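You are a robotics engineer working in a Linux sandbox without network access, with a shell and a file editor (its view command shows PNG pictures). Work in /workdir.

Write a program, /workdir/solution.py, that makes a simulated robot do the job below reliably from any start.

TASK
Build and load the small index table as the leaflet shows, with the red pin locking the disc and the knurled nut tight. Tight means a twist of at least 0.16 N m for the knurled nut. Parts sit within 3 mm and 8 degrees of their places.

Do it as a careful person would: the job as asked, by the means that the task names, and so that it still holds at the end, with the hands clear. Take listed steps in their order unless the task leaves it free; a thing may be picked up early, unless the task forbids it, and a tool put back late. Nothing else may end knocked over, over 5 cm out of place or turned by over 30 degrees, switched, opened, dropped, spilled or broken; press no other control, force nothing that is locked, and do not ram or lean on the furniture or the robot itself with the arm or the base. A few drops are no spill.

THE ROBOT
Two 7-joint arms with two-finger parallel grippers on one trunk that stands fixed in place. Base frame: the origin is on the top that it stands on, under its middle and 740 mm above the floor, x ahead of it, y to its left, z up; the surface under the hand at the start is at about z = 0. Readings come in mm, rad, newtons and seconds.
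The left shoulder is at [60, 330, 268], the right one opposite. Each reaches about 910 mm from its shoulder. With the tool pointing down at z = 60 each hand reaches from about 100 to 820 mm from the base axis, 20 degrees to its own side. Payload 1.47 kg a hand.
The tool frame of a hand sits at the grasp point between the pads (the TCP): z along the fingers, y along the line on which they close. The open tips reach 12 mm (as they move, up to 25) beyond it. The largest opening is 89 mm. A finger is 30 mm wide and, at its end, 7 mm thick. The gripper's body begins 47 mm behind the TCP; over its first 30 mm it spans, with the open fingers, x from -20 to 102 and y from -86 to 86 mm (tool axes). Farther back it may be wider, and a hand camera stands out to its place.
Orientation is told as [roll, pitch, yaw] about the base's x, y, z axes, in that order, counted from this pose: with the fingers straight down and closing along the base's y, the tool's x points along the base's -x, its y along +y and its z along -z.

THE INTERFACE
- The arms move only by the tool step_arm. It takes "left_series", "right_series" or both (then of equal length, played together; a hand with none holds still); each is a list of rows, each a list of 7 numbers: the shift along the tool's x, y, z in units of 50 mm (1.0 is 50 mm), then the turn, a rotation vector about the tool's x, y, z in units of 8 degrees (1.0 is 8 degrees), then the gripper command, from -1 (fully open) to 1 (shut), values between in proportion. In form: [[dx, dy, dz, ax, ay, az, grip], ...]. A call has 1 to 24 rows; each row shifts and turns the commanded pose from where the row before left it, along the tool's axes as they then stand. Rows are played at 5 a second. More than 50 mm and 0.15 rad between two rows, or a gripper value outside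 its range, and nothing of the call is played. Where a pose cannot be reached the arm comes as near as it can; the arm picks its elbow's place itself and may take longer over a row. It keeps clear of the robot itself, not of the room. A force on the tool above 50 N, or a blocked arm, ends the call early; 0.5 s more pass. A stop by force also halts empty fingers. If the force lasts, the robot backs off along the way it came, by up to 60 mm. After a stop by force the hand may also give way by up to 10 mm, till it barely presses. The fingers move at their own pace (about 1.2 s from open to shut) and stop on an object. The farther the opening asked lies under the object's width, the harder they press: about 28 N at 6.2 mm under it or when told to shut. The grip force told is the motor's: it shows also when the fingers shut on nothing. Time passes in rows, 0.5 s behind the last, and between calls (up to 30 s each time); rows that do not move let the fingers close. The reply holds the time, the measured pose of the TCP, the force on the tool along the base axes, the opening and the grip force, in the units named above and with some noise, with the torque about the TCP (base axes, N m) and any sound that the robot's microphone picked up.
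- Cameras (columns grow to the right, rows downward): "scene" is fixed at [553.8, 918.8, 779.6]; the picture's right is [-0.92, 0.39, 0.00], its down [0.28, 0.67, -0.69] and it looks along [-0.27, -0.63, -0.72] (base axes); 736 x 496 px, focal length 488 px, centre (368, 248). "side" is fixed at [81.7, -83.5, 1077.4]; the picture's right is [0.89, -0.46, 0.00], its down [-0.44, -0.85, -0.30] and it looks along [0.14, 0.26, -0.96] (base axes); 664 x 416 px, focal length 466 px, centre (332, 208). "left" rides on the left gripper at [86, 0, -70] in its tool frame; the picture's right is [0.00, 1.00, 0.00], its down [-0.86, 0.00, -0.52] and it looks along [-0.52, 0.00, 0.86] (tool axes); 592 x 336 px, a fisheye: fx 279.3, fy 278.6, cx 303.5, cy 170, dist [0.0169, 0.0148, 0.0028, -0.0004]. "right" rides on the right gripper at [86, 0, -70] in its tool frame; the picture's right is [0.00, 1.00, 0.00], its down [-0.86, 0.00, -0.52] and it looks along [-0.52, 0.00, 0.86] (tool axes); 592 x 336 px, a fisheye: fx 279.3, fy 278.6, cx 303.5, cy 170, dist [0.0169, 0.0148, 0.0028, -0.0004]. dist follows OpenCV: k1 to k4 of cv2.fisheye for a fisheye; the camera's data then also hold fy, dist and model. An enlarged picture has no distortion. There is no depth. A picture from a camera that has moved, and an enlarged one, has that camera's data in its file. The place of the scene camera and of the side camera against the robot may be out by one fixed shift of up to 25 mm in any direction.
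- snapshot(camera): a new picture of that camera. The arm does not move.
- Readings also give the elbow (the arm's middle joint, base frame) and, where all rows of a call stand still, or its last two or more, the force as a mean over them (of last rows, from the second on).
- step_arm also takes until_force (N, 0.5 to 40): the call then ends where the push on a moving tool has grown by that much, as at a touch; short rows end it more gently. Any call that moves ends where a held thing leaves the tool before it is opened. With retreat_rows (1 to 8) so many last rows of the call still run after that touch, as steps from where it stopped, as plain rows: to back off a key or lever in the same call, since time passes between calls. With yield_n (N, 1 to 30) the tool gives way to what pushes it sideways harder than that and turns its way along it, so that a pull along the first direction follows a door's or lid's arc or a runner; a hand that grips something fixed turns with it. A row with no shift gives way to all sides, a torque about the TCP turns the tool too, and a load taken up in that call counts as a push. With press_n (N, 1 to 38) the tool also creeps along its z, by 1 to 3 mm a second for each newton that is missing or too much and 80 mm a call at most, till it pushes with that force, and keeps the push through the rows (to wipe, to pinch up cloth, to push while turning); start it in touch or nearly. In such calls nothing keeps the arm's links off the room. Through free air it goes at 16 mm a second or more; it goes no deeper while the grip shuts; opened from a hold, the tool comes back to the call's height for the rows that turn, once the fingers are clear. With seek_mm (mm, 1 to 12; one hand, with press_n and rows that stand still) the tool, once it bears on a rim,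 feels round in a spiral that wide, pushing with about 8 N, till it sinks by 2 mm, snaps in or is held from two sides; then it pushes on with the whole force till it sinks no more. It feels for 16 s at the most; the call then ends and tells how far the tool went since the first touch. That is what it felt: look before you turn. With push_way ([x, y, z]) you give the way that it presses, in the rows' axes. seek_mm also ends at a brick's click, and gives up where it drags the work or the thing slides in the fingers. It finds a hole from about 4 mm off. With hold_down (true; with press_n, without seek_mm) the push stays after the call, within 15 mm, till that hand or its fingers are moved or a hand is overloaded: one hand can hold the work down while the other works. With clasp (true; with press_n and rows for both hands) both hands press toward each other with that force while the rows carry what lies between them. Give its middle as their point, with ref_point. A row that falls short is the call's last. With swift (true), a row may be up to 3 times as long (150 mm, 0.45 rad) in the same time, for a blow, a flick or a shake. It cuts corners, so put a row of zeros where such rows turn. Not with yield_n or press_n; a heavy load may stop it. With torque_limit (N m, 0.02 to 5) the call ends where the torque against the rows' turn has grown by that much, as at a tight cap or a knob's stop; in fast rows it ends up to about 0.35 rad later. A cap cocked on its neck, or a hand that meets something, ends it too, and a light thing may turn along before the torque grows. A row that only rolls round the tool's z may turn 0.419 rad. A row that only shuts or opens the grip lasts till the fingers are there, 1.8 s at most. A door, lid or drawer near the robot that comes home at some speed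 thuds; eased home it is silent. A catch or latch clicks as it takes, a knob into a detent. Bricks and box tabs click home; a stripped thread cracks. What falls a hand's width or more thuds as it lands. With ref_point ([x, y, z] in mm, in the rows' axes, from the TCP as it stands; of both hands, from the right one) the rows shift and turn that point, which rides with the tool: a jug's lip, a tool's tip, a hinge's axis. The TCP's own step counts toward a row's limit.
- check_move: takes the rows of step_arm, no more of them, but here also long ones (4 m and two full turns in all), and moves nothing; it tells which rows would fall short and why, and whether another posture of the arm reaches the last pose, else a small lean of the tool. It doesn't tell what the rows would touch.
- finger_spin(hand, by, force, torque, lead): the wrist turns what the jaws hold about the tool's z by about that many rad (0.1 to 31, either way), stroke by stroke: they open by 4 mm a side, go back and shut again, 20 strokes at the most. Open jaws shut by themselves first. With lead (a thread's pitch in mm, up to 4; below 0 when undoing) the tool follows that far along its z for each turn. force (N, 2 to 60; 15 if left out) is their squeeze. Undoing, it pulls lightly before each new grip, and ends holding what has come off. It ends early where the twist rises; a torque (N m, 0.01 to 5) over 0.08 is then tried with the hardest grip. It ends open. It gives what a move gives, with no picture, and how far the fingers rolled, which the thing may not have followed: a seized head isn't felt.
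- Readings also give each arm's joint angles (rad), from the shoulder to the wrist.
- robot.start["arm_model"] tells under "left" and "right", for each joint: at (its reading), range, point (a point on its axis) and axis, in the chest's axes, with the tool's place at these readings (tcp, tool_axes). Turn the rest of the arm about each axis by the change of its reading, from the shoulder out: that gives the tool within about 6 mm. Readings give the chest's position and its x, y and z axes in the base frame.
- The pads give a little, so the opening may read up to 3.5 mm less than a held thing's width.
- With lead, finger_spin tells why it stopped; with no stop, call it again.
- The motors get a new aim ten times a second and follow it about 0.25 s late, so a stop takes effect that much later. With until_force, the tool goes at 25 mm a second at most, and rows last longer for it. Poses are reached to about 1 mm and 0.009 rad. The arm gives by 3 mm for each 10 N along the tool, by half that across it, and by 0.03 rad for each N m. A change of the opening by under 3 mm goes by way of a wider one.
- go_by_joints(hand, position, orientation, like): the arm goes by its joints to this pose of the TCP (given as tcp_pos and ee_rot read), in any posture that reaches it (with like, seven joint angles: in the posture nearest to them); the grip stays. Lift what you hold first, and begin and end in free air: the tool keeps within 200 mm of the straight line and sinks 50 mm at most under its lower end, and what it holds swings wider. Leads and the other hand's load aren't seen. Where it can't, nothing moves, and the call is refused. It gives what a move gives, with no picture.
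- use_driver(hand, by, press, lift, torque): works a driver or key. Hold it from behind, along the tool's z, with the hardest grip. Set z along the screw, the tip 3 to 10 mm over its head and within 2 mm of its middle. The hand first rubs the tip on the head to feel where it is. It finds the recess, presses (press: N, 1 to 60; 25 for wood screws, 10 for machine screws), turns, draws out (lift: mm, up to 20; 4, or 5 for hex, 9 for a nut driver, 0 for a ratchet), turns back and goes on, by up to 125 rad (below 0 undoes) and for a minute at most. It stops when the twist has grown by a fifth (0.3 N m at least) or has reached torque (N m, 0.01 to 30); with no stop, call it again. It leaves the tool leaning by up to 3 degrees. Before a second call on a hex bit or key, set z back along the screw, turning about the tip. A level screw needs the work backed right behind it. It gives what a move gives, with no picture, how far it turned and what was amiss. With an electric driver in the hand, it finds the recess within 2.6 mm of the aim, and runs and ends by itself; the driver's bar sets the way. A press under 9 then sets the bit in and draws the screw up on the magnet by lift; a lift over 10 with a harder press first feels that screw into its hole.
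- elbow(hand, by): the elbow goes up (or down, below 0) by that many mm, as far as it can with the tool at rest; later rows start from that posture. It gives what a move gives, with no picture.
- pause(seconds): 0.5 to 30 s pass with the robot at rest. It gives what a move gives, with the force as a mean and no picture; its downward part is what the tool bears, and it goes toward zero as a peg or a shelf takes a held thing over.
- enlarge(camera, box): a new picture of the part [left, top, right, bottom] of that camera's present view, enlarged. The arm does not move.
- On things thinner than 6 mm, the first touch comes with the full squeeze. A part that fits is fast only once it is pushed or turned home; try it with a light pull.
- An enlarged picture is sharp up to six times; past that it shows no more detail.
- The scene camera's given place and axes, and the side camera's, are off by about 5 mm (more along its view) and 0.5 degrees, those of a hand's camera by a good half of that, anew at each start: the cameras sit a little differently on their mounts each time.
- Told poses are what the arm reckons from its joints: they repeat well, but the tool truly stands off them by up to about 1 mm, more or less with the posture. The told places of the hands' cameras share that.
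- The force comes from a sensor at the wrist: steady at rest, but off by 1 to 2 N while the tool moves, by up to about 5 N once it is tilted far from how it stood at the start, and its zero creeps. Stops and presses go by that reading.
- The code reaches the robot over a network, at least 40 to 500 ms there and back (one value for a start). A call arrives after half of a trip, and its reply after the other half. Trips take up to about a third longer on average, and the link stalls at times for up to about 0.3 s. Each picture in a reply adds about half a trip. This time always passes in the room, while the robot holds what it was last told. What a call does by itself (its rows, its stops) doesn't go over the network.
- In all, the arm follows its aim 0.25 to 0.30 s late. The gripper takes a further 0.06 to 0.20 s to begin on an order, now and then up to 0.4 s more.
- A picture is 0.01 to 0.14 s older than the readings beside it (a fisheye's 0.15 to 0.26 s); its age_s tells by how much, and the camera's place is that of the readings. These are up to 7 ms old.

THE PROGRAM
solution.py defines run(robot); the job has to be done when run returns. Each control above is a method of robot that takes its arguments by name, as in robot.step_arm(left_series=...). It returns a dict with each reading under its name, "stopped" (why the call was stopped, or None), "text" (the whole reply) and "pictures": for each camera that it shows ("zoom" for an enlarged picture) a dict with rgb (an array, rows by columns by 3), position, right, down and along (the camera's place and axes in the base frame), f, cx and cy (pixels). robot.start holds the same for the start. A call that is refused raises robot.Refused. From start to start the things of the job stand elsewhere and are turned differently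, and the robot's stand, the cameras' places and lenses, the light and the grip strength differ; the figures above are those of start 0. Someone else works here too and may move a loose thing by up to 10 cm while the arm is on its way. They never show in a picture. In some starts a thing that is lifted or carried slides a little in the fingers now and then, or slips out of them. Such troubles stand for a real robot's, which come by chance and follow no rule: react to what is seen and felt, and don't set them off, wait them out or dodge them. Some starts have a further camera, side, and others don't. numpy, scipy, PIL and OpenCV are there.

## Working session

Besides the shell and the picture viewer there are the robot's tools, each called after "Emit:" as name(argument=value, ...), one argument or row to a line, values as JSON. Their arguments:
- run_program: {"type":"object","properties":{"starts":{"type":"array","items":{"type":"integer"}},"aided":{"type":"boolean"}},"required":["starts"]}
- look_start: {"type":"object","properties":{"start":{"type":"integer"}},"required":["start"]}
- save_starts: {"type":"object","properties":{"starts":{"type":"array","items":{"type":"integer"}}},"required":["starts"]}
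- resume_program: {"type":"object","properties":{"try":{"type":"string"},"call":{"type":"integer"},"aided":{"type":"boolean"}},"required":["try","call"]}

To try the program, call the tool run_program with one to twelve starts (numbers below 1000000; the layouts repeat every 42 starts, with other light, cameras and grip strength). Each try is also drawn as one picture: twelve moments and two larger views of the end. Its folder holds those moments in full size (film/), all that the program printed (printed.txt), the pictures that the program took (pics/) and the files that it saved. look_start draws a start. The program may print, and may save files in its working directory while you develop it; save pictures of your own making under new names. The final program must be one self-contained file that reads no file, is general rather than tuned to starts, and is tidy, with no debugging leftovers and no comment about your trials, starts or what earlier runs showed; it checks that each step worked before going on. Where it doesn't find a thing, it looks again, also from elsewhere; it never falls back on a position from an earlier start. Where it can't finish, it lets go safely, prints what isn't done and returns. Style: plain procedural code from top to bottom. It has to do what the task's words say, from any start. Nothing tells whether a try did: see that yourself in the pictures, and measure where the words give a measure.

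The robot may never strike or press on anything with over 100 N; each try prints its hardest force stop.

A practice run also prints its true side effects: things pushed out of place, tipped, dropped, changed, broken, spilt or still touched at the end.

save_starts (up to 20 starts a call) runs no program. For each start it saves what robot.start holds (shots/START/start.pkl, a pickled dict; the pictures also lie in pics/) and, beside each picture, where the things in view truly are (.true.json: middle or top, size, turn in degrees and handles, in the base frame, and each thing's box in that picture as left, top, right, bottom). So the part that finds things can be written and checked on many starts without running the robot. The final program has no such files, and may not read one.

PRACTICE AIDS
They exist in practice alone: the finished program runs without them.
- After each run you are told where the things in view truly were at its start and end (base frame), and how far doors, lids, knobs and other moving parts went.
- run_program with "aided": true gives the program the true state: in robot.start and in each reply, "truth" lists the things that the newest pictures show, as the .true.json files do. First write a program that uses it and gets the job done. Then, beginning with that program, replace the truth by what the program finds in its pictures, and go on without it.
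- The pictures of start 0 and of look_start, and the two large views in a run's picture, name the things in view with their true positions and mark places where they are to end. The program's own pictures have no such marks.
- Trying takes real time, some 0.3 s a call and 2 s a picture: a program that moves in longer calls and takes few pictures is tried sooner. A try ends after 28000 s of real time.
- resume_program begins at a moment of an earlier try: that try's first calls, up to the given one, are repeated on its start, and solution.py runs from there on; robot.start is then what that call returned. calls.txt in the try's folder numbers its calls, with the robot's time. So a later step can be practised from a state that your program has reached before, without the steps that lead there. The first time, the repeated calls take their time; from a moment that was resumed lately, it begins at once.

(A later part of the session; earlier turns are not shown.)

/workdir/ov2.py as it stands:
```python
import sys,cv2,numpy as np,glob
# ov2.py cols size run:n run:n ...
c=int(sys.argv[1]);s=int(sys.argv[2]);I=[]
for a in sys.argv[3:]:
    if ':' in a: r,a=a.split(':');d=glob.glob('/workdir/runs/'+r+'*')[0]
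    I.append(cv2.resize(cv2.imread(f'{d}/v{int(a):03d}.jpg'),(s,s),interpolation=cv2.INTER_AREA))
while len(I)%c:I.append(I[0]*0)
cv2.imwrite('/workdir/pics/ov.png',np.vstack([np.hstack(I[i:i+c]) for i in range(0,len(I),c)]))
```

```bash
cd /workdir && sed -n 1010,1440p core.py
```

```text
    return pose(np.array([point[0], point[1], height]) - axes @ MOUNT[:3, 3], axes)


def survey(job, shift=0.0):
    """Yields pictures of the whole bench from above."""
    for hand, stations in (("right", (-470, -215)), ("left", (790, 540, 290, 40))):
        for y, left in itertools.product(stations, (112, 275)):
            station = overhead((340 - abs(shift) / 2, y + shift), 500, -90 * SIDE[hand])
            if job.hand != hand or apart(job.aim[hand], station) > 40:
                use(job, hand)
                open_wide(job, hand)
                travel(job, hand, station)
            yield photo(job, hand, (left, 0, left + 220, 220))


def new_thing(kind, place, lost=False):
    """A part on the bench. It counts as fallen while it does not lie there the way that parts are laid out."""
    return SimpleNamespace(kind=kind, place=place, seat=None, relays=0, lost=lost, fallen=False, measured=False)


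def is_level(thing):
    return min(lean(thing.place), abs(lean(thing.place) - lean(LAID[thing.kind]))) < 0.1


def lay(thing, place, tolerance=7):
    """Notes where a thing lies, making it level where it is all but level."""
    kind = thing.kind
    if kind in TWO_SIDED and lean(place) > 135:
        place = place @ pose(2 * MIDDLE[kind], turn(x=180))
    thing.place, thing.lost, thing.fallen, thing.measured = place, False, True, False
    for rest in (UPRIGHT, LAID[kind]):
        if abs(lean(place) - lean(rest)) < tolerance:
            centre, flat = middle(kind, place), level(0, 0, 0, heading(place[:3, :3] @ rest[0, :3])) @ rest
            thing.fallen = bool(centre[2] > middle(kind, flat)[2] + 5)
            thing.place = shifted(flat, *(centre - middle(kind, flat)) * [1, 1, thing.fallen])


def take_stock(job, views):
    """Lists the things that the survey shows and maps everything else on the bench."""
    for view in views:
        view.camera = view.tool @ job.mount[view.hand]
    found = best_guesses([entry for view in views for entry in detect(view, COUNT)])
    job.things = [new_thing(kind, place) for _, kind, place in found]
    job.strangers = map_strangers(views, job.things)
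    map_room(job)


def viewpoints(job, hand, point, heights_and_wrists):
    """Goes to each pose over the point that the arm can reach, and yields there."""
    bearing = heading(point - SHOULDER[hand])
    for height, wrist, tilt, aside in heights_and_wrists:
        tool = overhead(point, height, bearing + wrist, tilt)
        tool = tool @ pose(((tilt - 20) * height / 160, aside, 0))
        if (reach_cost(hand, tool) < 2.5 and headroom(job, hand, tool, FULL_OPEN) < 60
                and reachable(job, hand, tool, FULL_OPEN, 0) and travel(job, hand, tool)):
            yield


def calibrate(job, hand):
    """Finds how the hand's camera truly sits, from several views of the largest thing in easy reach."""
    radii = [np.linalg.norm(t.place[:2, 3] - SHOULDER[hand][:2]) for t in job.things]
    near = [(RADIUS[t.kind] - max(0, r - 560) - max(0, 220 - r), k) for k, (t, r) in enumerate(zip(job.things, radii))
            if r < 720 and RADIUS[t.kind] > 20]
    if not near:
        return
    thing, views = job.things[max(near)[1]], []
    low, centre = max(170, 2.1 * RADIUS[thing.kind]), middle(thing.kind, thing.place) * [1, 1, 0]
    plan = [(low, 65, 0, 0), (low + 60, 115, 15, 70), (low, 160, 0, 0), (low + 60, 205, 15, -70), (low, 250, 0, 0),
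            (low, 295, 0, 0)]
    for _ in viewpoints(job, hand, centre, plan):
        views.append(photo_of(job, hand, [centre], RADIUS[thing.kind] + 12))
    seen = [on_bench(view, thing.kind, thing.place, (9, 7, 5, 4, 3, 2, 1.5)) for view in views]
    views = [view for view, (_, score) in zip(views, seen) if score > 0.5]
    if len(views) < 2:
        return
    spread = np.r_[3, 3, 3, 0.4, 0.4, 0.4, 10, 10, 0.1, 0.01, 0.01, 3, [0.5, 0.5, 0.5, 0.1, 0.1, 0.1] * len(views)]
    total, start = np.zeros(len(spread)), thing.place
    starts = [place for place, score in seen if score > 0.5]
    for k, span in enumerate((1.5, 2, 1.5, 1.2, 1.0, 0.8, 0.8)):
        job.mount[hand] = MOUNT @ pose(total[:3], turn(*total[3:6]))
        thing.place = twisted(pose(centre), total[6:12]) @ start
        rows, offsets = [], []
        for n, view in enumerate(views):
            own = slice(12 + 6 * n, 18 + 6 * n)
            view.camera = view.tool @ pose(total[own][:3], turn(*total[own][3:])) @ job.mount[hand]
            matched = thing.place if k else starts[n]
            points, offset, ways, contrast = match_edges(view, thing.kind, matched,
                                                         [finger_screen(view.tool, FULL_OPEN)], span)
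            offset = offset + ((points - carry(thing.place @ inverse(matched), points)) * ways).sum(1)
            block = np.zeros((len(points), len(spread)))
            block[:, :6], block[:, own] = -twist_rows(points, ways, view.camera), -twist_rows(points, ways, view.tool)
            block[:, 6:12] = twist_rows(points, ways, pose(centre))
            rows.append(block[contrast > 1.5])
            offsets.append(offset[contrast > 1.5])
        total += robust_step(np.vstack(rows), np.concatenate(offsets), spread, total, span)
    job.mount[hand] = MOUNT @ pose(total[:3], turn(*total[3:6]))


def stations_over(job, point, height, asides=(0,)):
    """Brings a hand's camera over the point from one side after another, and yields that hand."""
    for hand in sorted(HANDS, key=lambda h: abs(np.linalg.norm(point[:2] - SHOULDER[h][:2]) - 380)):
        open_wide(job, hand)
        ways = [(height, wrist, 20, aside) for wrist in (180, 90, 270, 135, 225, 50, 310) for aside in asides]
        for _ in viewpoints(job, hand, point, ways):
            yield hand


def views_over(job, thing, count):
    """Yields wide pictures of the place where the thing was."""
    stations = stations_over(job, middle(thing.kind, thing.place), 480 if RADIUS[thing.kind] > 60 else 360)
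    return (photo(job, hand, (188, 0, 418, 230)) for hand in itertools.islice(stations, count))


def size_up(job, thing, guesses):
    """Fixes how a thing lies by close pictures from three sides; False if they do not show it there."""
    kind, centre = thing.kind, middle(thing.kind, guesses[0])
    stations = stations_over(job, centre, centre[2] + 130 + 1.6 * RADIUS[kind], (75, -75))
    views = [photo_of(job, hand, [centre], RADIUS[kind] + 18) for hand in itertools.islice(stations, 3)]
    if not views:
        return False
    (view, screens), *also = looks = [(view, screens_for(job, view, thing)) for view in views]
    guesses = guesses[:4] + [guesses[0] @ pose(2 * MIDDLE[kind] * [0, 1, 1], turn(x=180))]
    guesses = [shifted(place, z=up) for place in guesses for up in (0, -6, 6)]
    for _ in range(2):
        best, _ = any_way_up(view, kind, guesses, screens, (5, 4, 3, 2, 1.5, 1.2, 1.0), also)[0]
        frames = [level(*middle(kind, best), yaw) for yaw in (0, 90)]
        guesses = [best] + [place for frame in frames for place in leaning(best, frame, (14, 28))]
    others = [t for t in job.things if t is not thing]
    scores = [trust(v, kind, *fit(v, kind, best, [1, 1, 0.3, 0.3, 0.3, 1], s, (1.5, 1, 0.7, 0.5)), s, others,
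                    colour_masks(v)[COLOUR[kind]]) for v, s in looks]
    if np.mean(sorted(scores)[-2:]) < 0.79 or carry(best, HULL[kind])[:, 2].min() < -4:
        return False
    lay(thing, best, 5)
    thing.measured = True
    return True


def worth_a_look(job, point):
    """Whether the spot is within the robot's station and has not led astray twice already."""
    near = point[1] > -700 and any(np.linalg.norm((point - SHOULDER[hand])[:2]) < 690 for hand in HANDS)
    return near and sum(np.linalg.norm((point - spot)[:2]) < 25 for spot in job.letdowns) < 2


def sightings(job, view, thing):
    """The spots of the view where the thing may lie, the surest first, each with its likely poses there."""
    kind, found = thing.kind, []
    laid = [] if thing.fallen and kind != "disc" else best_guesses(detect(view, [kind]), 2)
    for guesses in [[place] for _, _, place in laid] + detect_fallen(view, kind, job.things, job.strangers):
        if not worth_a_look(job, middle(kind, guesses[0])):
            continue
        zoom = photo_of(job, view.hand, [middle(kind, guesses[0])], RADIUS[kind] + 12)
        screens = screens_for(job, zoom, thing)
        fits = any_way_up(zoom, kind, guesses, screens)
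        score = trust(zoom, kind, *fits[0], screens, job.things, colour_masks(zoom)[COLOUR[kind]])
        found.append((score, [place for place, _ in fits]))
    return [guesses for score, guesses in sorted(found, key=lambda entry: -entry[0]) if score > 0.75]


def look_again(job, thing):
    """Looks for a thing that is off the list, round where it was and then all over the bench; True if it is found."""
    fallen = thing.fallen
    map_room(job)
    for view in itertools.chain(views_over(job, thing, 3), survey(job, 60), survey(job, -60)):
        if any(size_up(job, thing, guesses) for guesses in sightings(job, view, thing)):
            if not fallen and not thing.fallen:
                clear_strangers(job, middle(thing.kind, thing.place), RADIUS[thing.kind])
            return True
    job.letdowns.clear()
    return False


def find_base_again(job):
    """Looks for the base anew, and takes what is fitted on it along."""
    base, job.base_in_doubt = job.fitted["base"], False
    for view in views_over(job, base, 2):
        for change in [place @ inverse(base.place) for score, _, place in best_guesses(detect(view, ["base"])) if score > 0.7]:
            for thing in job.fitted.values():
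                thing.place = change @ thing.place
            return


def look_at(job, hand, tool, point, radius, load=None, also=()):
    """Hovers near this pose of the tool, backing off so that the camera looks steeply on the point."""
    ahead = turn(z=polar(hand, tool)[[1, 3]].sum()) @ [-1, 0, 0]
    lens = tool[:3, :3] @ MOUNT[:3, 3]
    tool = shifted(tool, z=max(0, point[2] + max(95, 2.2 * radius) - tool[2, 3] - lens[2]))
    for back in (50, 25, 0):
        there = shifted(tool, *-ahead * np.clip(lens @ ahead - 36, 0, back))
        there = shifted(there, z=headroom(job, hand, there, job.opening[hand], load))
        x, _, z = carry(inverse(there), point) - MOUNT[:3, 3]
        if not back or -x > 0.8 * radius and reach_cost(hand, there) < 4 and reachable(job, hand, there, job.opening[hand], 0):
            break
    if not travel(job, hand, there, load):
        return None
    return photo_of(job, hand, [point, *(carry(job.aim[hand], p) for p in also)], radius)


def screens_for(job, view, thing):
    """What may hide the thing in this view: the fingers and the things round it."""
    near = [t for t in job.things if t is not thing and t is not job.held
            and np.linalg.norm((middle(t.kind, t.place) - view.camera[:3, 3])[:2]) < 260]
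    return [finger_screen(view.tool, job.opening[view.hand])] + [(SHAPES[t.kind], t.place) for t in near]


def best_fit(view, kind, places, spread, screens, frame, enough):
    """Fits from one first guess after another, until a fit is good enough."""
    best = places[0], 0.0
    for place in places:
        best = max(best, fit(view, kind, place, spread, screens, frame=frame), key=lambda result: result[1])
        if best[1] > enough:
            break
    return best


def around(place, steps=(4, 8)):
    return [place] + [shifted(place, r * np.cos(t), r * np.sin(t)) for r in steps for t in np.arange(6) * np.pi / 3]



def leaning(place, frame, angles):
    """The pose swung by each of the angles, both ways, about the frame's y axis."""
    return [twisted(frame, [0, 0, 0, 0, sign * angle, 0]) @ place for angle in angles for sign in (-1, 1)]


# ------------------------------------------------------------------ choosing a grasp

TILTS = (0, -12, 12, -22, 22, -32, 32, 45)


def finger_places(thing, spec):
    """The leans, shifts aside and heights at which the finger tips may be set round the thing."""
    if not is_level(thing):
        return itertools.product(TILTS + (58, 68, 76), {*spec.slides, -14, 14}, (2, 6, 11, 17, 24))
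    lows = spec.lows if lean(thing.place) < 1 else (2,)
    if thing.fallen and lows:
        return itertools.product(TILTS + (58,), {*spec.slides, -14, 14}, {*lows, 2, 5, 8, lows[0] + 4})
    return itertools.product(TILTS, spec.slides, lows)


def between_fingers(points, tips):
    """Those of the points that the fingers sweep as they shut, in the frame of the finger tips."""
    local = (points - tips[:3, 3]) @ tips[:3, :3]
    return local[(abs(local[:, 0]) < 16) & (abs(local[:, 1]) < 52) & (local[:, 2] < 1)]


def grasps(thing, skews=(0,)):
    """The ways to grip the thing as it lies, each with a cost for how little it bears or how much it leans.

    The pads may meet the part askew, or while it leans on them: they turn it square between them as they shut."""
    untouched, found = carry(thing.place, HULL[thing.kind]), []
    for spec, own, skew in [(spec, own, skew) for spec in GRIPS[thing.kind] for own in spec.frames for skew in skews]:
        centre, line = (thing.place @ own)[:3, 3], (thing.place @ own)[:3, 1]
        if abs(line[2]) > (0.45 if thing.fallen else 0.15) or skew and len(spec.frames) > 1 and lean(thing.place) < 1:
            continue
        square = twisted(pose(centre), [0, 0, 0, *np.degrees(line[2]) * np.cross([0, 0, 1], line)])
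        place = twisted(pose(centre), [0, 0, 0, 0, 0, skew]) @ square @ thing.place
        face, hull = carry(place @ own, spec.face), carry(place, HULL[thing.kind])
        floor = face[:, 2].min() - 8 if thing.kind == "disc" else untouched[:, 2].min()
        for flip, (tilt, slide, low) in itertools.product((-90, 90), finger_places(thing, spec)):
            axes = tool_axes(heading(line) + skew + flip, tilt)
            aside = np.r_[axes[:2, 0], 0] / np.hypot(*axes[:2, 0])
            tips = pose(np.r_[centre[:2], floor + low + 15 * abs(axes[2, 0])] + slide * aside, axes)
            local = (face - tips[:3, 3]) @ axes
            inside = np.minimum(15 - abs(local[:, 0]), np.where(local[:, 2] > -35, -local[:, 2], 0))
            touched = face[inside > 0.4]
            if inside.max() < 3.5 or np.ptp(touched, axis=0).max() < 3:
                continue
            play = abs(between_fingers(untouched, tips)[:, 1]).max(initial=0) * 2 - spec.width
            body = between_fingers(hull, tips)
            if (abs(body[:, 1]) > spec.width / 2 + 1.2).any() or (body[:, 2] < -60).any() or spec.width + play > 75:
                continue
            bite = min(inside.max(), np.ptp(touched, axis=0).max())
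            cost = (spec.cost + abs(slide) / 12 + 0.4 * max(0, 6 - bite) + 0.15 * max(0, 10 - bite) + 6 * abs(line[2])
                    + abs(skew) / 8 + abs(tilt) / (15 if lean(thing.place) < 1 else 60))
            tool = tips @ pose((0, 0, -finger_reach(spec.width)))
            found.append(SimpleNamespace(tool=tool, width=spec.width, gap=spec.gap, play=max(0, int(play)), cost=cost,
                                         held=inverse(tool) @ place, point=carry(inverse(place), touched.mean(0))))
    return found


def laying_grasps(thing, choices, goals):
    """Those of the grasps by which the part can be laid on the bench at one of these leans, each with that pose."""
    tilts = np.arange(-38, 78, 2)
    tools = np.array([tool_axes(0, tilt) for tilt in tilts])
    found = []
    for grasp, goal in itertools.product(choices, goals):
        axes = tools @ grasp.held[:3, :3]
        off = abs(np.degrees(np.arccos(np.clip(axes[:, 2, 2], -1, 1))) - goal)
        costs = np.where(off < RIGHTS_ITSELF.get(thing.kind, 25), off / 4 + abs(tilts) / 60, np.inf)
        rest = lying(thing.kind, axes[costs.argmin()])
        tips = carry(rest @ inverse(grasp.held), [(x, 0, finger_reach(grasp.width)) for x in (-15, 15)])
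        fall = max(0.0, 1 - tips[:, 2].min())
        if costs.min() < np.inf and fall < 4:
            cost = grasp.cost + costs.min() + fall
            found.append(SimpleNamespace(**{**vars(grasp), "cost": cost, "rest": shifted(rest, z=fall)}))
    return found


def seat_of(job, step, host_place=None):
    host = job.fitted[step.host]
    seat = (host.place if host_place is None else host_place) @ inverse(host.seat) @ step.seat
    return level(*seat[:3, 3], heading(seat[:3, 0]))


def seats_of(job, step):
    """The poses in which the part may go into its seat."""
    return [seat_of(job, step) @ level(0, 0, 0, yaw) for yaw in range(0, 360, SYMMETRY.get(step.kind, 15))]


def spare_spots(job, thing, taker):
    """Free places on the bench that the taker's hand reaches, as frames turned all ways, with their costs."""
    room = ndimage.distance_transform_edt(job.heights[::4, ::4, 1] <= 0) * 4
    spots = []
    for x, y in itertools.product(range(130, 520, 15), range(-560, 800, 15)):
        free = sample(room, (np.array([x, y]) - MAP_CORNER) / 4) - RADIUS[thing.kind]
        radii = {h: np.hypot(x - SHOULDER[h][0], y - SHOULDER[h][1]) for h in HANDS}
        if free > 14 and 220 < radii[taker] < 660:
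            way = np.linalg.norm([x, y] - thing.place[:2, 3])
            spots.append((max(0, 55 - free) / 10 + abs(radii[taker] - 400) / 200 + way / 400, x, y, radii))
    chosen = set()
    for giver in HANDS:
        mine = []
        for cost, x, y, radii in sorted(spots, key=lambda s: s[0] + max(0, abs(s[3][giver] - 400) - 140) / 40):
            if len(mine) < 4 and 220 < radii[giver] < 680 and all(np.hypot(x - u, y - v) > 50 for _, u, v in mine):
                mine.append((cost, x, y))
        chosen.update(mine)
    return [(level(x, y, 0, yaw), cost) for cost, x, y in sorted(chosen) for yaw in range(0, 360, 30)]


def stop_cost(job, hand, tool, opening):
    """What speaks against opening or shutting the fingers in this pose."""
    cost = reach_cost(hand, tool)
    if cost == np.inf:
        return cost
    return cost + crowding(job, hand, tool, opening) + 3 * sum(h == hand and alike(tool, t, 25, 20) for h, t in job.mishaps)


def cheapest(job, thing, choices, targets, limit=np.inf, anywhere=False, hope=0.0):
    """The cheapest plan that takes the thing by one of the grasps to one of that grasp's targets.

    With anywhere, the thing may lie wherever it suits. Hope is what a target is expected to cost at the least."""
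    stops, verdicts, queue, order = {}, [], [], itertools.count()

    def stop(hand, tool, opening):
        key = (hand, opening, *np.round(tool[:3].ravel() * 20 + 0.013).astype(int))
        if key not in stops:
            stops[key] = SimpleNamespace(tool=tool, opening=opening, cost=stop_cost(job, hand, tool, opening))
        return stops[key]

    def in_reach(hand, there):
        known = [ok for h, tool, ok in verdicts if h == hand and alike(tool, there.tool, 1 if ok else 6, 5)]
        if not known:
            known.append(len(verdicts) < 150 and reachable(job, hand, there.tool, there.opening))
            verdicts.append((hand, there.tool, known[0]))
        return known[0]

    def consider(price, **plan):
        if price < limit:
            heapq.heappush(queue, (price, next(order), plan))

    for grasp, hand in itertools.product(choices, HANDS):
        for play, extra in ((11, 0), (5, 4))[:1 + thing.fallen]:
            consider(2 * grasp.cost + 0.4 * (hand != job.hand) + extra + hope, hand=hand, grasp=grasp, play=play)
    while queue:
        price, _, plan = heapq.heappop(queue)
        hand, grasp = plan["hand"], plan["grasp"]
        if "pick" not in plan:
            pick = stop(hand, grasp.tool, grasp.width + grasp.play + plan["play"])
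            consider(price + (0 if anywhere else pick.cost), pick=pick, **plan)
        elif "drop" not in plan:
            for target, extra in targets(grasp):
                drop = stop(hand, target @ inverse(grasp.held), grasp.width + 2 * grasp.gap)
                consider(price - hope + drop.cost + extra, drop=drop, target=target, relay=extra > 0, **plan)
        elif (anywhere or in_reach(hand, plan["pick"])) and in_reach(hand, plan["drop"]):
            return SimpleNamespace(thing=thing, price=price, width=grasp.width, point=grasp.point, held=grasp.held, **plan)
    return None


def righting_plan(job, thing, seat):
    """A plan that lays a part on a spare spot: the right way up, else on its side, else as it lies."""
    spots = spare_spots(job, thing, min(HANDS, key=lambda hand: apart(pose(SHOULDER[hand]), seat)))
    right = [0, 180] if thing.kind in TWO_SIDED else [90] if thing.kind in ("pin", "sensor") else [0]
    for skews in ((0,), (-16, 16), (-32, 32)):
        choices = grasps(thing, skews)
        for goals in (right, [90], [lean(thing.place)]):
            plan = cheapest(job, thing, laying_grasps(thing, choices, goals),
                            lambda grasp: [(spot @ grasp.rest, cost) for spot, cost in spots], hope=5)
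            if plan:
                return plan
    return None


def is_entered(thing, step, seat):
    """Whether the part already stands in its seat, if not all the way."""
    error = thing.place[:3, 3] - seat[:3, 3]
    return lean(thing.place) < 1 and np.hypot(*error[:2]) < 4.5 and -4 < error[2] < step.depth - 2.5


def seating_plan(job, thing, step):
    """The best way to bring the thing to its seat, directly or by way of a spot where it is easier to grip."""
    seats, choices = [(place, 0) for place in seats_of(job, step)], grasps(thing)
    fitting = [g for g in choices if step.kind != "nut" or abs(g.held[2, 2]) > 0.999 and np.hypot(*g.held[:2, 3]) < 1]
    if is_entered(thing, step, seat_of(job, step)):
        nearest = min(seats, key=lambda entry: angle_between(entry[0], thing.place))
        return cheapest(job, thing, fitting, lambda _: [nearest])
    direct = cheapest(job, thing, fitting, lambda _: seats)
    limit = np.inf if direct is None else direct.price - 5
    if thing.relays > 5 or not is_level(thing):
        return direct
    then = cheapest(job, thing, fitting, lambda _: seats, limit, anywhere=True)
    if then is None:
        return direct
    places = [(spot @ lying(step.kind, thing.place[:3, :3]), cost) for spot, cost in spare_spots(job, thing, then.hand)]
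    places = [(p, cost + stop_cost(job, then.hand, p @ inverse(then.held), then.width + 11)) for p, cost in places]
    return cheapest(job, thing, choices, lambda _: places, limit - then.price + 3, hope=2) or direct


def choose_plan(job, thing, step):
    """The next move for a part. One that has fallen over is set up first, but for the sensor, which hardly stands."""
    map_room(job, without=thing)
    plan = seating_plan(job, thing, step) if is_level(thing) or thing.kind == "sensor" else None
    if plan or is_entered(thing, step, seat_of(job, step)):
        return plan
    return righting_plan(job, thing, seat_of(job, step))


# ------------------------------------------------------------------ handling a part

# For each go at a seat: the push in newtons and the width of the spiral that feels for the way in.
GENTLE_EFFORTS = ((3, 2), (3, 4), (4, 3), (6, 4))
FIRM_EFFORTS = ((6, 3), (9, 4), (9, 4), (12, 5))
```

```bash
cd /workdir && sed -n 1440,1830p core.py
```

```text
FIRM_EFFORTS = ((6, 3), (9, 4), (9, 4), (12, 5))
THREAD_LENGTH = 8.4


def height_over(job, hand, tool):
    return told_pose(job.reply, hand)[2, 3] - tool[2, 3]


def sink(job, hand, tool, extra=0.0, step=2.0, force=8.0):
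    """Goes straight down to the height of this pose, or until it touches; gives the height left."""
    here = job.aim[hand]
    move(job, hand, [shifted(here, z=tool[2, 3] + extra - here[2, 3])], step, until_force=force)
    return height_over(job, hand, tool)


def rise(job, hand, by, **guard):
    return move(job, hand, [shifted(job.aim[hand], z=by)], 12, **guard)


def holds(job, plan):
    return abs(job.reply[plan.hand + "_width"] - plan.width + 1.5) < 3.2


def load_of(plan):
    return carry(plan.held, HULL[plan.thing.kind])


def let_go(job, hand, opening):
    job.held = None
    set_fingers(job, hand, opening)
    rise(job, hand, 20)


def give_up_on(job, thing):
    """Has the part looked for anew, since it cannot be had where it was thought to be."""
    thing.lost = True
    job.letdowns.append(middle(thing.kind, thing.place))


def take(job, plan):
    """Looks at the part and grips it. False if that is to be planned anew."""
    hand, thing, before = plan.hand, plan.thing, plan.thing.place
    use(job, hand)
    map_room(job)
    job.opening[hand], job.grip[hand] = plan.pick.opening, grip_command(plan.pick.opening)
    view = look_at(job, hand, plan.pick.tool, middle(thing.kind, before), RADIUS[thing.kind] + 14)
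    if view is None:
        job.mishaps.append((hand, plan.pick.tool))
        return False
    place, score = best_fit(view, thing.kind, around(before), [5, 5, 0.5, 0.01, 0.01, 5], screens_for(job, view, thing),
                            pose(middle(thing.kind, before)), 0.9)
    if score < 0.6:
        give_up_on(job, thing)
        return False
    if score < 0.8 and not thing.measured:
        thing.place, thing.fallen = place, True
        return False
    thing.place = shifted(place, z=before[2, 3] - place[2, 3])
    moved = np.linalg.norm(middle(thing.kind, thing.place) - middle(thing.kind, before))
    thing.measured = moved < 5 and angle_between(thing.place, before) < 8
    if not thing.measured:
        return False
    tool = thing.place @ inverse(before) @ plan.pick.tool
    if travel(job, hand, tool) and sink(job, hand, tool, step=2 if thing.fallen else 4, force=6) < 2.5:
        job.opening[hand], job.grip[hand] = plan.width, 1.0
        stand(job, hand, 3)
        if holds(job, plan):
            job.held, plan.origin = thing, tool @ plan.held
            measure_grip(job, plan)
            map_room(job, without=thing)
            return True
    job.mishaps.append((hand, plan.pick.tool))
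    thing.measured = False
    let_go(job, hand, plan.pick.opening)
    return False


def has_slipped(job, plan):
    """Whether the part has left the fingers; it then counts as lost somewhere below them."""
    if job.held and not holds(job, plan):
        thing = plan.thing
        print(f"The {thing.kind} slipped out of the fingers.")
        thing.place = shifted(thing.place, *(middle(thing.kind, job.aim[plan.hand] @ plan.held)
                                             - middle(thing.kind, thing.place))[:2])
        thing.lost = thing.fallen = True
        let_go(job, plan.hand, plan.drop.opening)
    return job.held is None


def put_down(job, plan, target):
    """Sets the held part down; where the arm cannot get there, back where it came from."""
    hand, thing = plan.hand, plan.thing
    for count, target in enumerate((target, target, plan.origin)):
        if count == 1:
            job.mishaps.append((hand, plan.drop.tool))
            park(job, hand, load_of(plan))
        arrived = holds(job, plan) and travel(job, hand, target @ inverse(plan.held), load_of(plan))
        if has_slipped(job, plan):
            return
        if arrived:
            break
    sink(job, hand, target @ inverse(plan.held), 12, step=4, force=6)
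    sink(job, hand, target @ inverse(plan.held), -4, step=1, force=4)
    if not has_slipped(job, plan):
        had_fallen = thing.fallen
        lay(thing, shifted(target, *(told_pose(job.reply, hand) @ plan.held - target)[:2, 3]), 28)
        thing.fallen |= had_fallen
        let_go(job, hand, plan.drop.opening + 4)


def photo_of_load(job, plan):
    kind = plan.thing.kind
    return photo_of(job, plan.hand, [middle(kind, job.aim[plan.hand] @ plan.held)], min(85, RADIUS[kind] + 10))


def measure_grip(job, plan):
    """Finds how the part sits in the fingers that have just shut on it."""
    view = photo_of_load(job, plan)
    between = carry(inverse(view.tool) @ plan.origin, plan.point)
    plan.held = pose(between * [1, 0, 1], plan.held[:3, :3]) @ pose(-plan.point)
    place, score = fit(view, plan.thing.kind, view.tool @ plan.held, [0.5, 1, 0.7, 0.05, 0.05, 1.5],
                       [finger_screen(view.tool, plan.width)], frame=view.tool @ pose(between))
    if score > 0.5:
        plan.held = inverse(view.tool) @ place
    if plan.thing.fallen:
        measure_held(job, view, plan)


def measure_held(job, view, plan):
    """Follows the part if it has slid down or swung in the fingers."""
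    kind, expected = plan.thing.kind, view.tool @ plan.held
    frame = level(*carry(expected, plan.point), heading(view.tool[:3, 1]) - 90)
    screens = screens_for(job, view, plan.thing)
    place, score = fit(view, kind, expected, [0.1, 0.3, 0.2, 0.03, 0.1, 0.3], screens, (0.8, 0.6, 0.5), frame)
    guesses = [shifted(expected, z=-drop) for drop in (0, 3, 6, 9, -3, -6)] + leaning(expected, frame, (8, 16, 25))
    slid, better = best_fit(view, kind, guesses, [0.5, 0.5, 5, 0.2, 4, 1], screens, frame, 0.92)
    if better > score + 0.05:
        place, score = slid, better
    if score > 0.4:
        plan.held = inverse(view.tool) @ place
    return score


def measure_seat(job, view, step, plan):
    """Finds the part that carries the seat and sets the target by it; False if it is not as it should be."""
    host, seat = job.fitted[step.host], seat_of(job, step)
    screens = screens_for(job, view, host)
    if job.held:
        screens.append((SHAPES[job.held.kind], view.tool @ plan.held))
    guesses = around(host.place, (3, 7))
    if step.kind == "pin":
        guesses += [host.place @ level(0, 0, 0, yaw) for yaw in range(-44, 45, 4)]
    place, score = best_fit(view, host.kind, guesses, [3, 3, 0.4, 0.01, 0.01, 0.7], screens,
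                            level(*seat[:2, 3], seat[2, 3] + step.depth), 0.9)
    found, turned = seat_of(job, step, place), angle_between(place, host.place)
    if score > 0.55 and step.kind == "pin" and turned > 3:
        host.place, host.seat, host.fallen, host.measured = place, None, True, True
        del job.fitted[step.host]
        return False
    if score < 0.5 or apart(found, seat) > (12 if score > 0.8 else 5):
        job.base_in_doubt = True
        return False
    plan.target = found @ inverse(seat) @ min(seats_of(job, step), key=lambda s: angle_between(s, plan.target))
    plan.target[2, 3] = step.seat[2, 3]
    return True


def line_up(job, plan, step):
    """Measures the held part and its seat in one picture and brings the part just over the seat."""
    hand, in_hand = plan.hand, middle(step.kind, plan.held)
    entry = shifted(plan.target, z=step.depth)[:3, 3]
    if step.kind == "disc":
        view = look_at(job, hand, plan.drop.tool, entry, 30, load_of(plan)) and photo_of_load(job, plan)
    else:
        view = look_at(job, hand, plan.drop.tool, entry, max(28, RADIUS[step.kind]), load_of(plan), [in_hand])
    if view is None or not holds(job, plan):
        return False
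    measure_held(job, view, plan)
    if step.kind != "disc" and not measure_seat(job, view, step, plan):
        return False
    tool = plan.target @ inverse(plan.held)
    return travel(job, hand, tool, load_of(plan)) and sink(job, hand, tool, step.depth + 7, step=4) < step.depth + 10


def press_home(job, plan, push, spiral):
    """Lowers the held part into its seat, feeling for the way in wherever it catches."""
    hand, kind, last = plan.hand, plan.thing.kind, np.inf
    goal = shifted(plan.target, z=THREAD_LENGTH * (kind == "nut"))
    while holds(job, plan):
        left = sink(job, hand, goal @ inverse(plan.held), -2, step=0.7 if kind in DELICATE else 1.6, force=push)
        if last < np.inf or left > 2.6:
            measure_held(job, photo_of_load(job, plan), plan)
            left = height_over(job, hand, goal @ inverse(plan.held))
        if left < 2.6:
            return holds(job, plan)
        if left > last - 1.5 or abs(lean(job.aim[hand] @ plan.held)) > 7 or not holds(job, plan):
            break
        last = left
        stand(job, hand, press_n=push, seek_mm=spiral, push_way=(-job.aim[hand][2, :3]).tolist())
    return False


def tighten(job, plan):
    """Spins the nut down its thread; True once it is tight."""
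    for _ in range(6):
        job.reply = job.robot.finger_spin(hand=plan.hand, by=25, force=15, torque=0.3, lead=1.25)
        job.aim[plan.hand] = told_pose(job.reply, plan.hand)
        if job.reply["stopped"]:
            return "twist" in job.reply["stopped"]
    return False


def insert(job, plan, step, entered):
    """Brings the held part into its seat and lets go of it there. True if it is then to be looked for in the seat."""
    hand, thing = plan.hand, plan.thing
    plan.felt = False
    for effort, (push, spiral) in enumerate(GENTLE_EFFORTS if step.kind in DELICATE else FIRM_EFFORTS):
        if entered and step.kind in SYMMETRY:
            place = level(*(job.aim[hand] @ plan.held)[:3, 3], heading(plan.target[:3, 0]))
            move(job, hand, [place @ inverse(plan.held)], until_force=15)
        if not entered and not line_up(job, plan, step):
            break
        home = press_home(job, plan, push, spiral)
        if not holds(job, plan):
            break
        left = height_over(job, hand, plan.target @ inverse(plan.held))
        if home or effort == 3 and step.kind != "nut" and left < step.depth - 5:
            plan.felt = home and (step.kind != "nut" or tighten(job, plan))
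            thing.place = plan.target
            let_go(job, hand, plan.drop.opening)
            return True
        rise(job, hand, max(5, step.depth + 15 - left))
        entered = False
    if has_slipped(job, plan):
        return np.linalg.norm((thing.place - plan.target)[:2, 3]) < 12
    job.mishaps.append((hand, plan.drop.tool))
    put_down(job, plan, plan.origin)
    return False


def is_home(thing, target, step):
    error = middle(step.kind, thing.place) - middle(step.kind, target)
    askew = angle_between(thing.place, target) if step.kind in SYMMETRY else lean(thing.place)
    return np.hypot(*error[:2]) < 4.5 and error[2] < min(4.5, 0.6 * step.depth) and askew < 6


def is_seated(job, plan, step):
    """Looks whether the part sits where it belongs, and in doubt looks again from more sides."""
    thing, centre = plan.thing, middle(step.kind, plan.target)
    radius = max(RADIUS[step.kind] + 8, 65 * thing.lost)
    thing.place, thing.fallen, thing.lost = plan.target, True, True
    map_room(job)
    view = look_at(job, plan.hand, plan.drop.tool, centre, radius)
    if view is None:
        return False
    guesses = [shifted(plan.target, z=up) for up in np.arange(0, min(step.depth, 50) + 2, 4)]
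    place, score = best_fit(view, step.kind, guesses, [1.5, 1.5, 2, 1.5, 1.5, 3], screens_for(job, view, thing),
                            pose(centre), 0.85)
    if score < 0.62:
        return False
    lay(thing, place)
    if score < 0.8 or not is_home(thing, plan.target, step):
        thing.lost = not size_up(job, thing, [place, plan.target])
    return not thing.lost and is_home(thing, plan.target, step)


def note_fitted(job, step, thing):
    thing.place, thing.seat = seat_of(job, step), step.seat
    job.fitted[step.name] = thing
    job.letdowns.clear()
    print("Fitted:", step.name)


def loose_parts(job, step):
    """The parts that may serve for this step, the most urgent first; looks for any that are lost."""
    loose = [t for t in job.things if t.kind == step.kind and t.seat is None]
    if not loose:
        loose.append(new_thing(step.kind, job.fitted["base"].place @ LAID[step.kind], lost=True))
    for thing in [t for t in loose if t.fallen and not t.lost and not t.measured]:
        map_room(job)
        thing.lost = not size_up(job, thing, [thing.place])
    for thing in [t for t in loose if t.lost]:
        job.things = [t for t in job.things if t is not thing]
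        if look_again(job, thing):
            job.things.append(thing)
    return sorted((t for t in loose if not t.lost),
                  key=lambda t: (not t.fallen, -t.relays, apart(t.place, seat_of(job, step))))


def attempt(job, step):
    """One go at a step of the leaflet; False if no part for it is to be found."""
    if abs(job.reply[job.hand + "_joint angles"][2]) > 1.2:
        park(job, job.hand)
    if job.base_in_doubt:
        find_base_again(job)
    loose, seat = loose_parts(job, step), seat_of(job, step)
    plan = next(filter(None, (choose_plan(job, thing, step) for thing in loose)), None)
    if plan is None:
        for thing in loose[:1]:
            give_up_on(job, thing)
        return bool(loose)
    entered = is_entered(plan.thing, step, seat)
    if step.kind == "disc" and not plan.relay and not entered:
        map_room(job)
        view = look_at(job, plan.hand, plan.drop.tool, carry(seat, (15, -15, 0)), 85)
        if view is None:
            job.mishaps.append((plan.hand, plan.drop.tool))
        if view is None or not measure_seat(job, view, step, plan):
            return True
    if not take(job, plan):
        return True
    if not entered and not rise(job, plan.hand, 14, until_force=20) and not has_slipped(job, plan):
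        job.mishaps.append((plan.hand, plan.pick.tool))
        put_down(job, plan, plan.origin)
    elif plan.relay and job.held:
        plan.thing.relays += 1
        put_down(job, plan, plan.target)
    elif job.held and insert(job, plan, step, entered) and is_seated(job, plan, step) and plan.felt:
        note_fitted(job, step, plan.thing)
    return True


# ------------------------------------------------------------------ the job

def new_job(robot):
    job = SimpleNamespace(
        robot=robot, reply=robot.start, hand=HANDS[0], held=None, things=[], fitted={}, mishaps=[], letdowns=[],
        base_in_doubt=False, aim={h: told_pose(robot.start, h) for h in HANDS}, grip={h: -1.0 for h in HANDS},
        opening={h: FULL_OPEN for h in HANDS}, mount={h: MOUNT for h in HANDS}, strangers=np.zeros(MAP_SIZE, np.int16))
    map_room(job)
    return job


def prepare(job):
    """Looks over the bench, sets up the cameras and finds the base."""
    for hand in HANDS:
        park_by_joints(job, hand)
    for shift in (0, 60, -60):
        views = list(survey(job, shift))
        take_stock(job, views)
        if any(t.kind == "base" for t in job.things):
            break
    for hand in HANDS:
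        calibrate(job, hand)
    take_stock(job, views)
    for base in [t for t in job.things if t.kind == "base"]:
        base.seat, job.fitted["base"] = np.eye(4), base


def steps_left(job):
    return [step for step in STEPS if step.name not in job.fitted]


def build(job):
    """Works through the leaflet in its order, trying each step again as often as is reasonable."""
    tries = collections.Counter()
    while "base" in job.fitted and steps_left(job):
        step = steps_left(job)[0]
        if tries[step.name] > 20:
            return
        tries[step.name] += 1 if attempt(job, step) else 8


def clear_hands(job):
    """Sets down what is still held and takes both arms away from the work."""
    if job.held:
        sink(job, job.hand, level(0, 0, 20), force=4)
        let_go(job, job.hand, job.opening[job.hand] + 11)
    map_room(job)
    for hand in HANDS:
        park(job, hand)


def run(robot):
    job = new_job(robot)
    try:
        prepare(job)
        build(job)
    except (robot.Refused, RuntimeError) as trouble:
        print("Stopped early:", trouble)
    clear_hands(job)
    left = [step.name for step in steps_left(job)]
    print("Not done: " + ", ".join(left) if left else "The index table is built and loaded.")
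```

```bash
cd /workdir && sed -n 210,240p runs/025_start131/log.txt | cut -c1-230; python3 ov2.py 3 420 025_start131:59 60 61 62 57 67; ls runs/025_start131 | head -20
```

```text
[397 927s] == 13 test piece 2
[400 927s]  plan piece [117. 205.  11.]  left relay=False w=16 pick [146. -64. 198. -22.] c=1.9 drop [304.  30. 235. -22.] c=0.0 price=5.4 held=[ 5.9 39.4]
[404 936s]   take v058 piece 1.00 [-0.64  0.43 -0.06] [ 0.   -0.    2.29]
[406 942s]   sink to 0 left 0.0 xy [-0.54  1.01] F [-1.3 -0.1 -0.3]
[408 943s]   grip [ 0.22  0.04 -0.04] [-0.   -0.    0.23] w 15.8
[413 953s]   held v059 0.93 [ 5.05 -0.31  0.61] [-0.08 33.85 -0.61] w 15.8
[413 953s]   measure_seat v059 nest 1.00 [-0.56  3.51 -0.07] [0.   0.   1.19]
[415 959s]   sink to 13 left 12.6 xy [0.08 0.  ] F [-0.2  1.   1.7]
[416 961s]   stop: stopped in row 9 (left hand): as much as [-0.5  0.9  3.7] w 15.8 
[416 961s]   sink to -2 left 3.9 xy [0.88 0.5 ] F [-0.5  0.9  3.7]
[417 961s]   held v060 0.97 [ 0.49 -0.01 -0.5 ] [-0.11  5.62 -0.09] w 15.8
[418 967s]   step_arm  it sank and bears again, or is held from two sides |  since the first touch: [-0.4, -1.3, -5.3] [324.7, 494.3, 91.9]
[419 968s]   sink to -2 left -0.2 xy [ 0.4  -1.71] F [-1.4  0.6  8.1]
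[420 968s]   held v061 1.00 [0.07 0.02 0.05] [-0. -0. -0.] w 15.8
[425 976s]   is_seated v062 piece 0.86 [0.47 1.45 1.27] [ 0.09 -0.13  1.83]
[425 976s] PRINT Fitted: test piece 2
[425 976s] == 14 test piece 3
[429 983s]  plan piece [330. 119.  11.]  left relay=False w=16 pick [343. -38. 217.   0.] c=0.0 drop [293.  44. 131.   0.] c=0.0 price=0.0 held=[-0. 35.]
[433 992s]   take v063 piece 1.00 [-0.84  0.97 -0.14] [ 0.  -0.   0.5]
[435 998s]   sink to 0 left 0.6 xy [0.23 0.44] F [-0.3  0.1 -0.1]
[437 1000s]   grip [-1.2   0.34  0.46] [ 0.   -0.   -0.56] w 15.8
[442 1009s]   held v064 0.99 [ 0.02 -0.08  0.07] [ 0.   -0.   -0.03] w 15.8
[442 1009s]   measure_seat v064 nest 1.00 [-1.14  2.    0.15] [-0.    0.    1.18]
[444 1013s]   sink to 13 left 13.2 xy [ 0.11 -0.26] F [-0.5  0.1 -0.7]
[445 1015s]   stop: stopped in row 9 (left hand): as much as [-0.7 -0.3  1.9] w 15.8 
[445 1015s]   sink to -2 left 5.7 xy [0.91 0.54] F [-0.7 -0.3  1.9]
[446 1015s]   held v065 0.99 [0.02 0.05 0.07] [ 0.   -0.   -0.01] w 15.8
[447 1020s]   step_arm  it sank and bears again, or is held from two sides |  since the first touch: [-1.5, -0.8, -5.6] [272.0, 533.6, 95.0]
[448 1022s]   sink to -2 left -1.3 xy [-0.48 -0.21] F [-0.7  0.4  3.1]
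[449 1022s]   held v066 1.00 [0.   0.02 0.01] [0.   0.   0.01] w 15.8
[454 1027s]   is_seated v067 piece 1.00 [0.57 0.36 2.16] [ 0.18 -0.7  -0.16]
calls.txt
film
film.png
log.txt
pics
printed.txt
solution.py
state0_51.pkl
state10_330.pkl
state11_349.pkl
state12_372.pkl
state13_397.pkl
state14_425.pkl
state15_454.pkl
state16_480.pkl
state17_504.pkl
state1_80.pkl
state2_103.pkl
state3_130.pkl
state4_157.pkl
```

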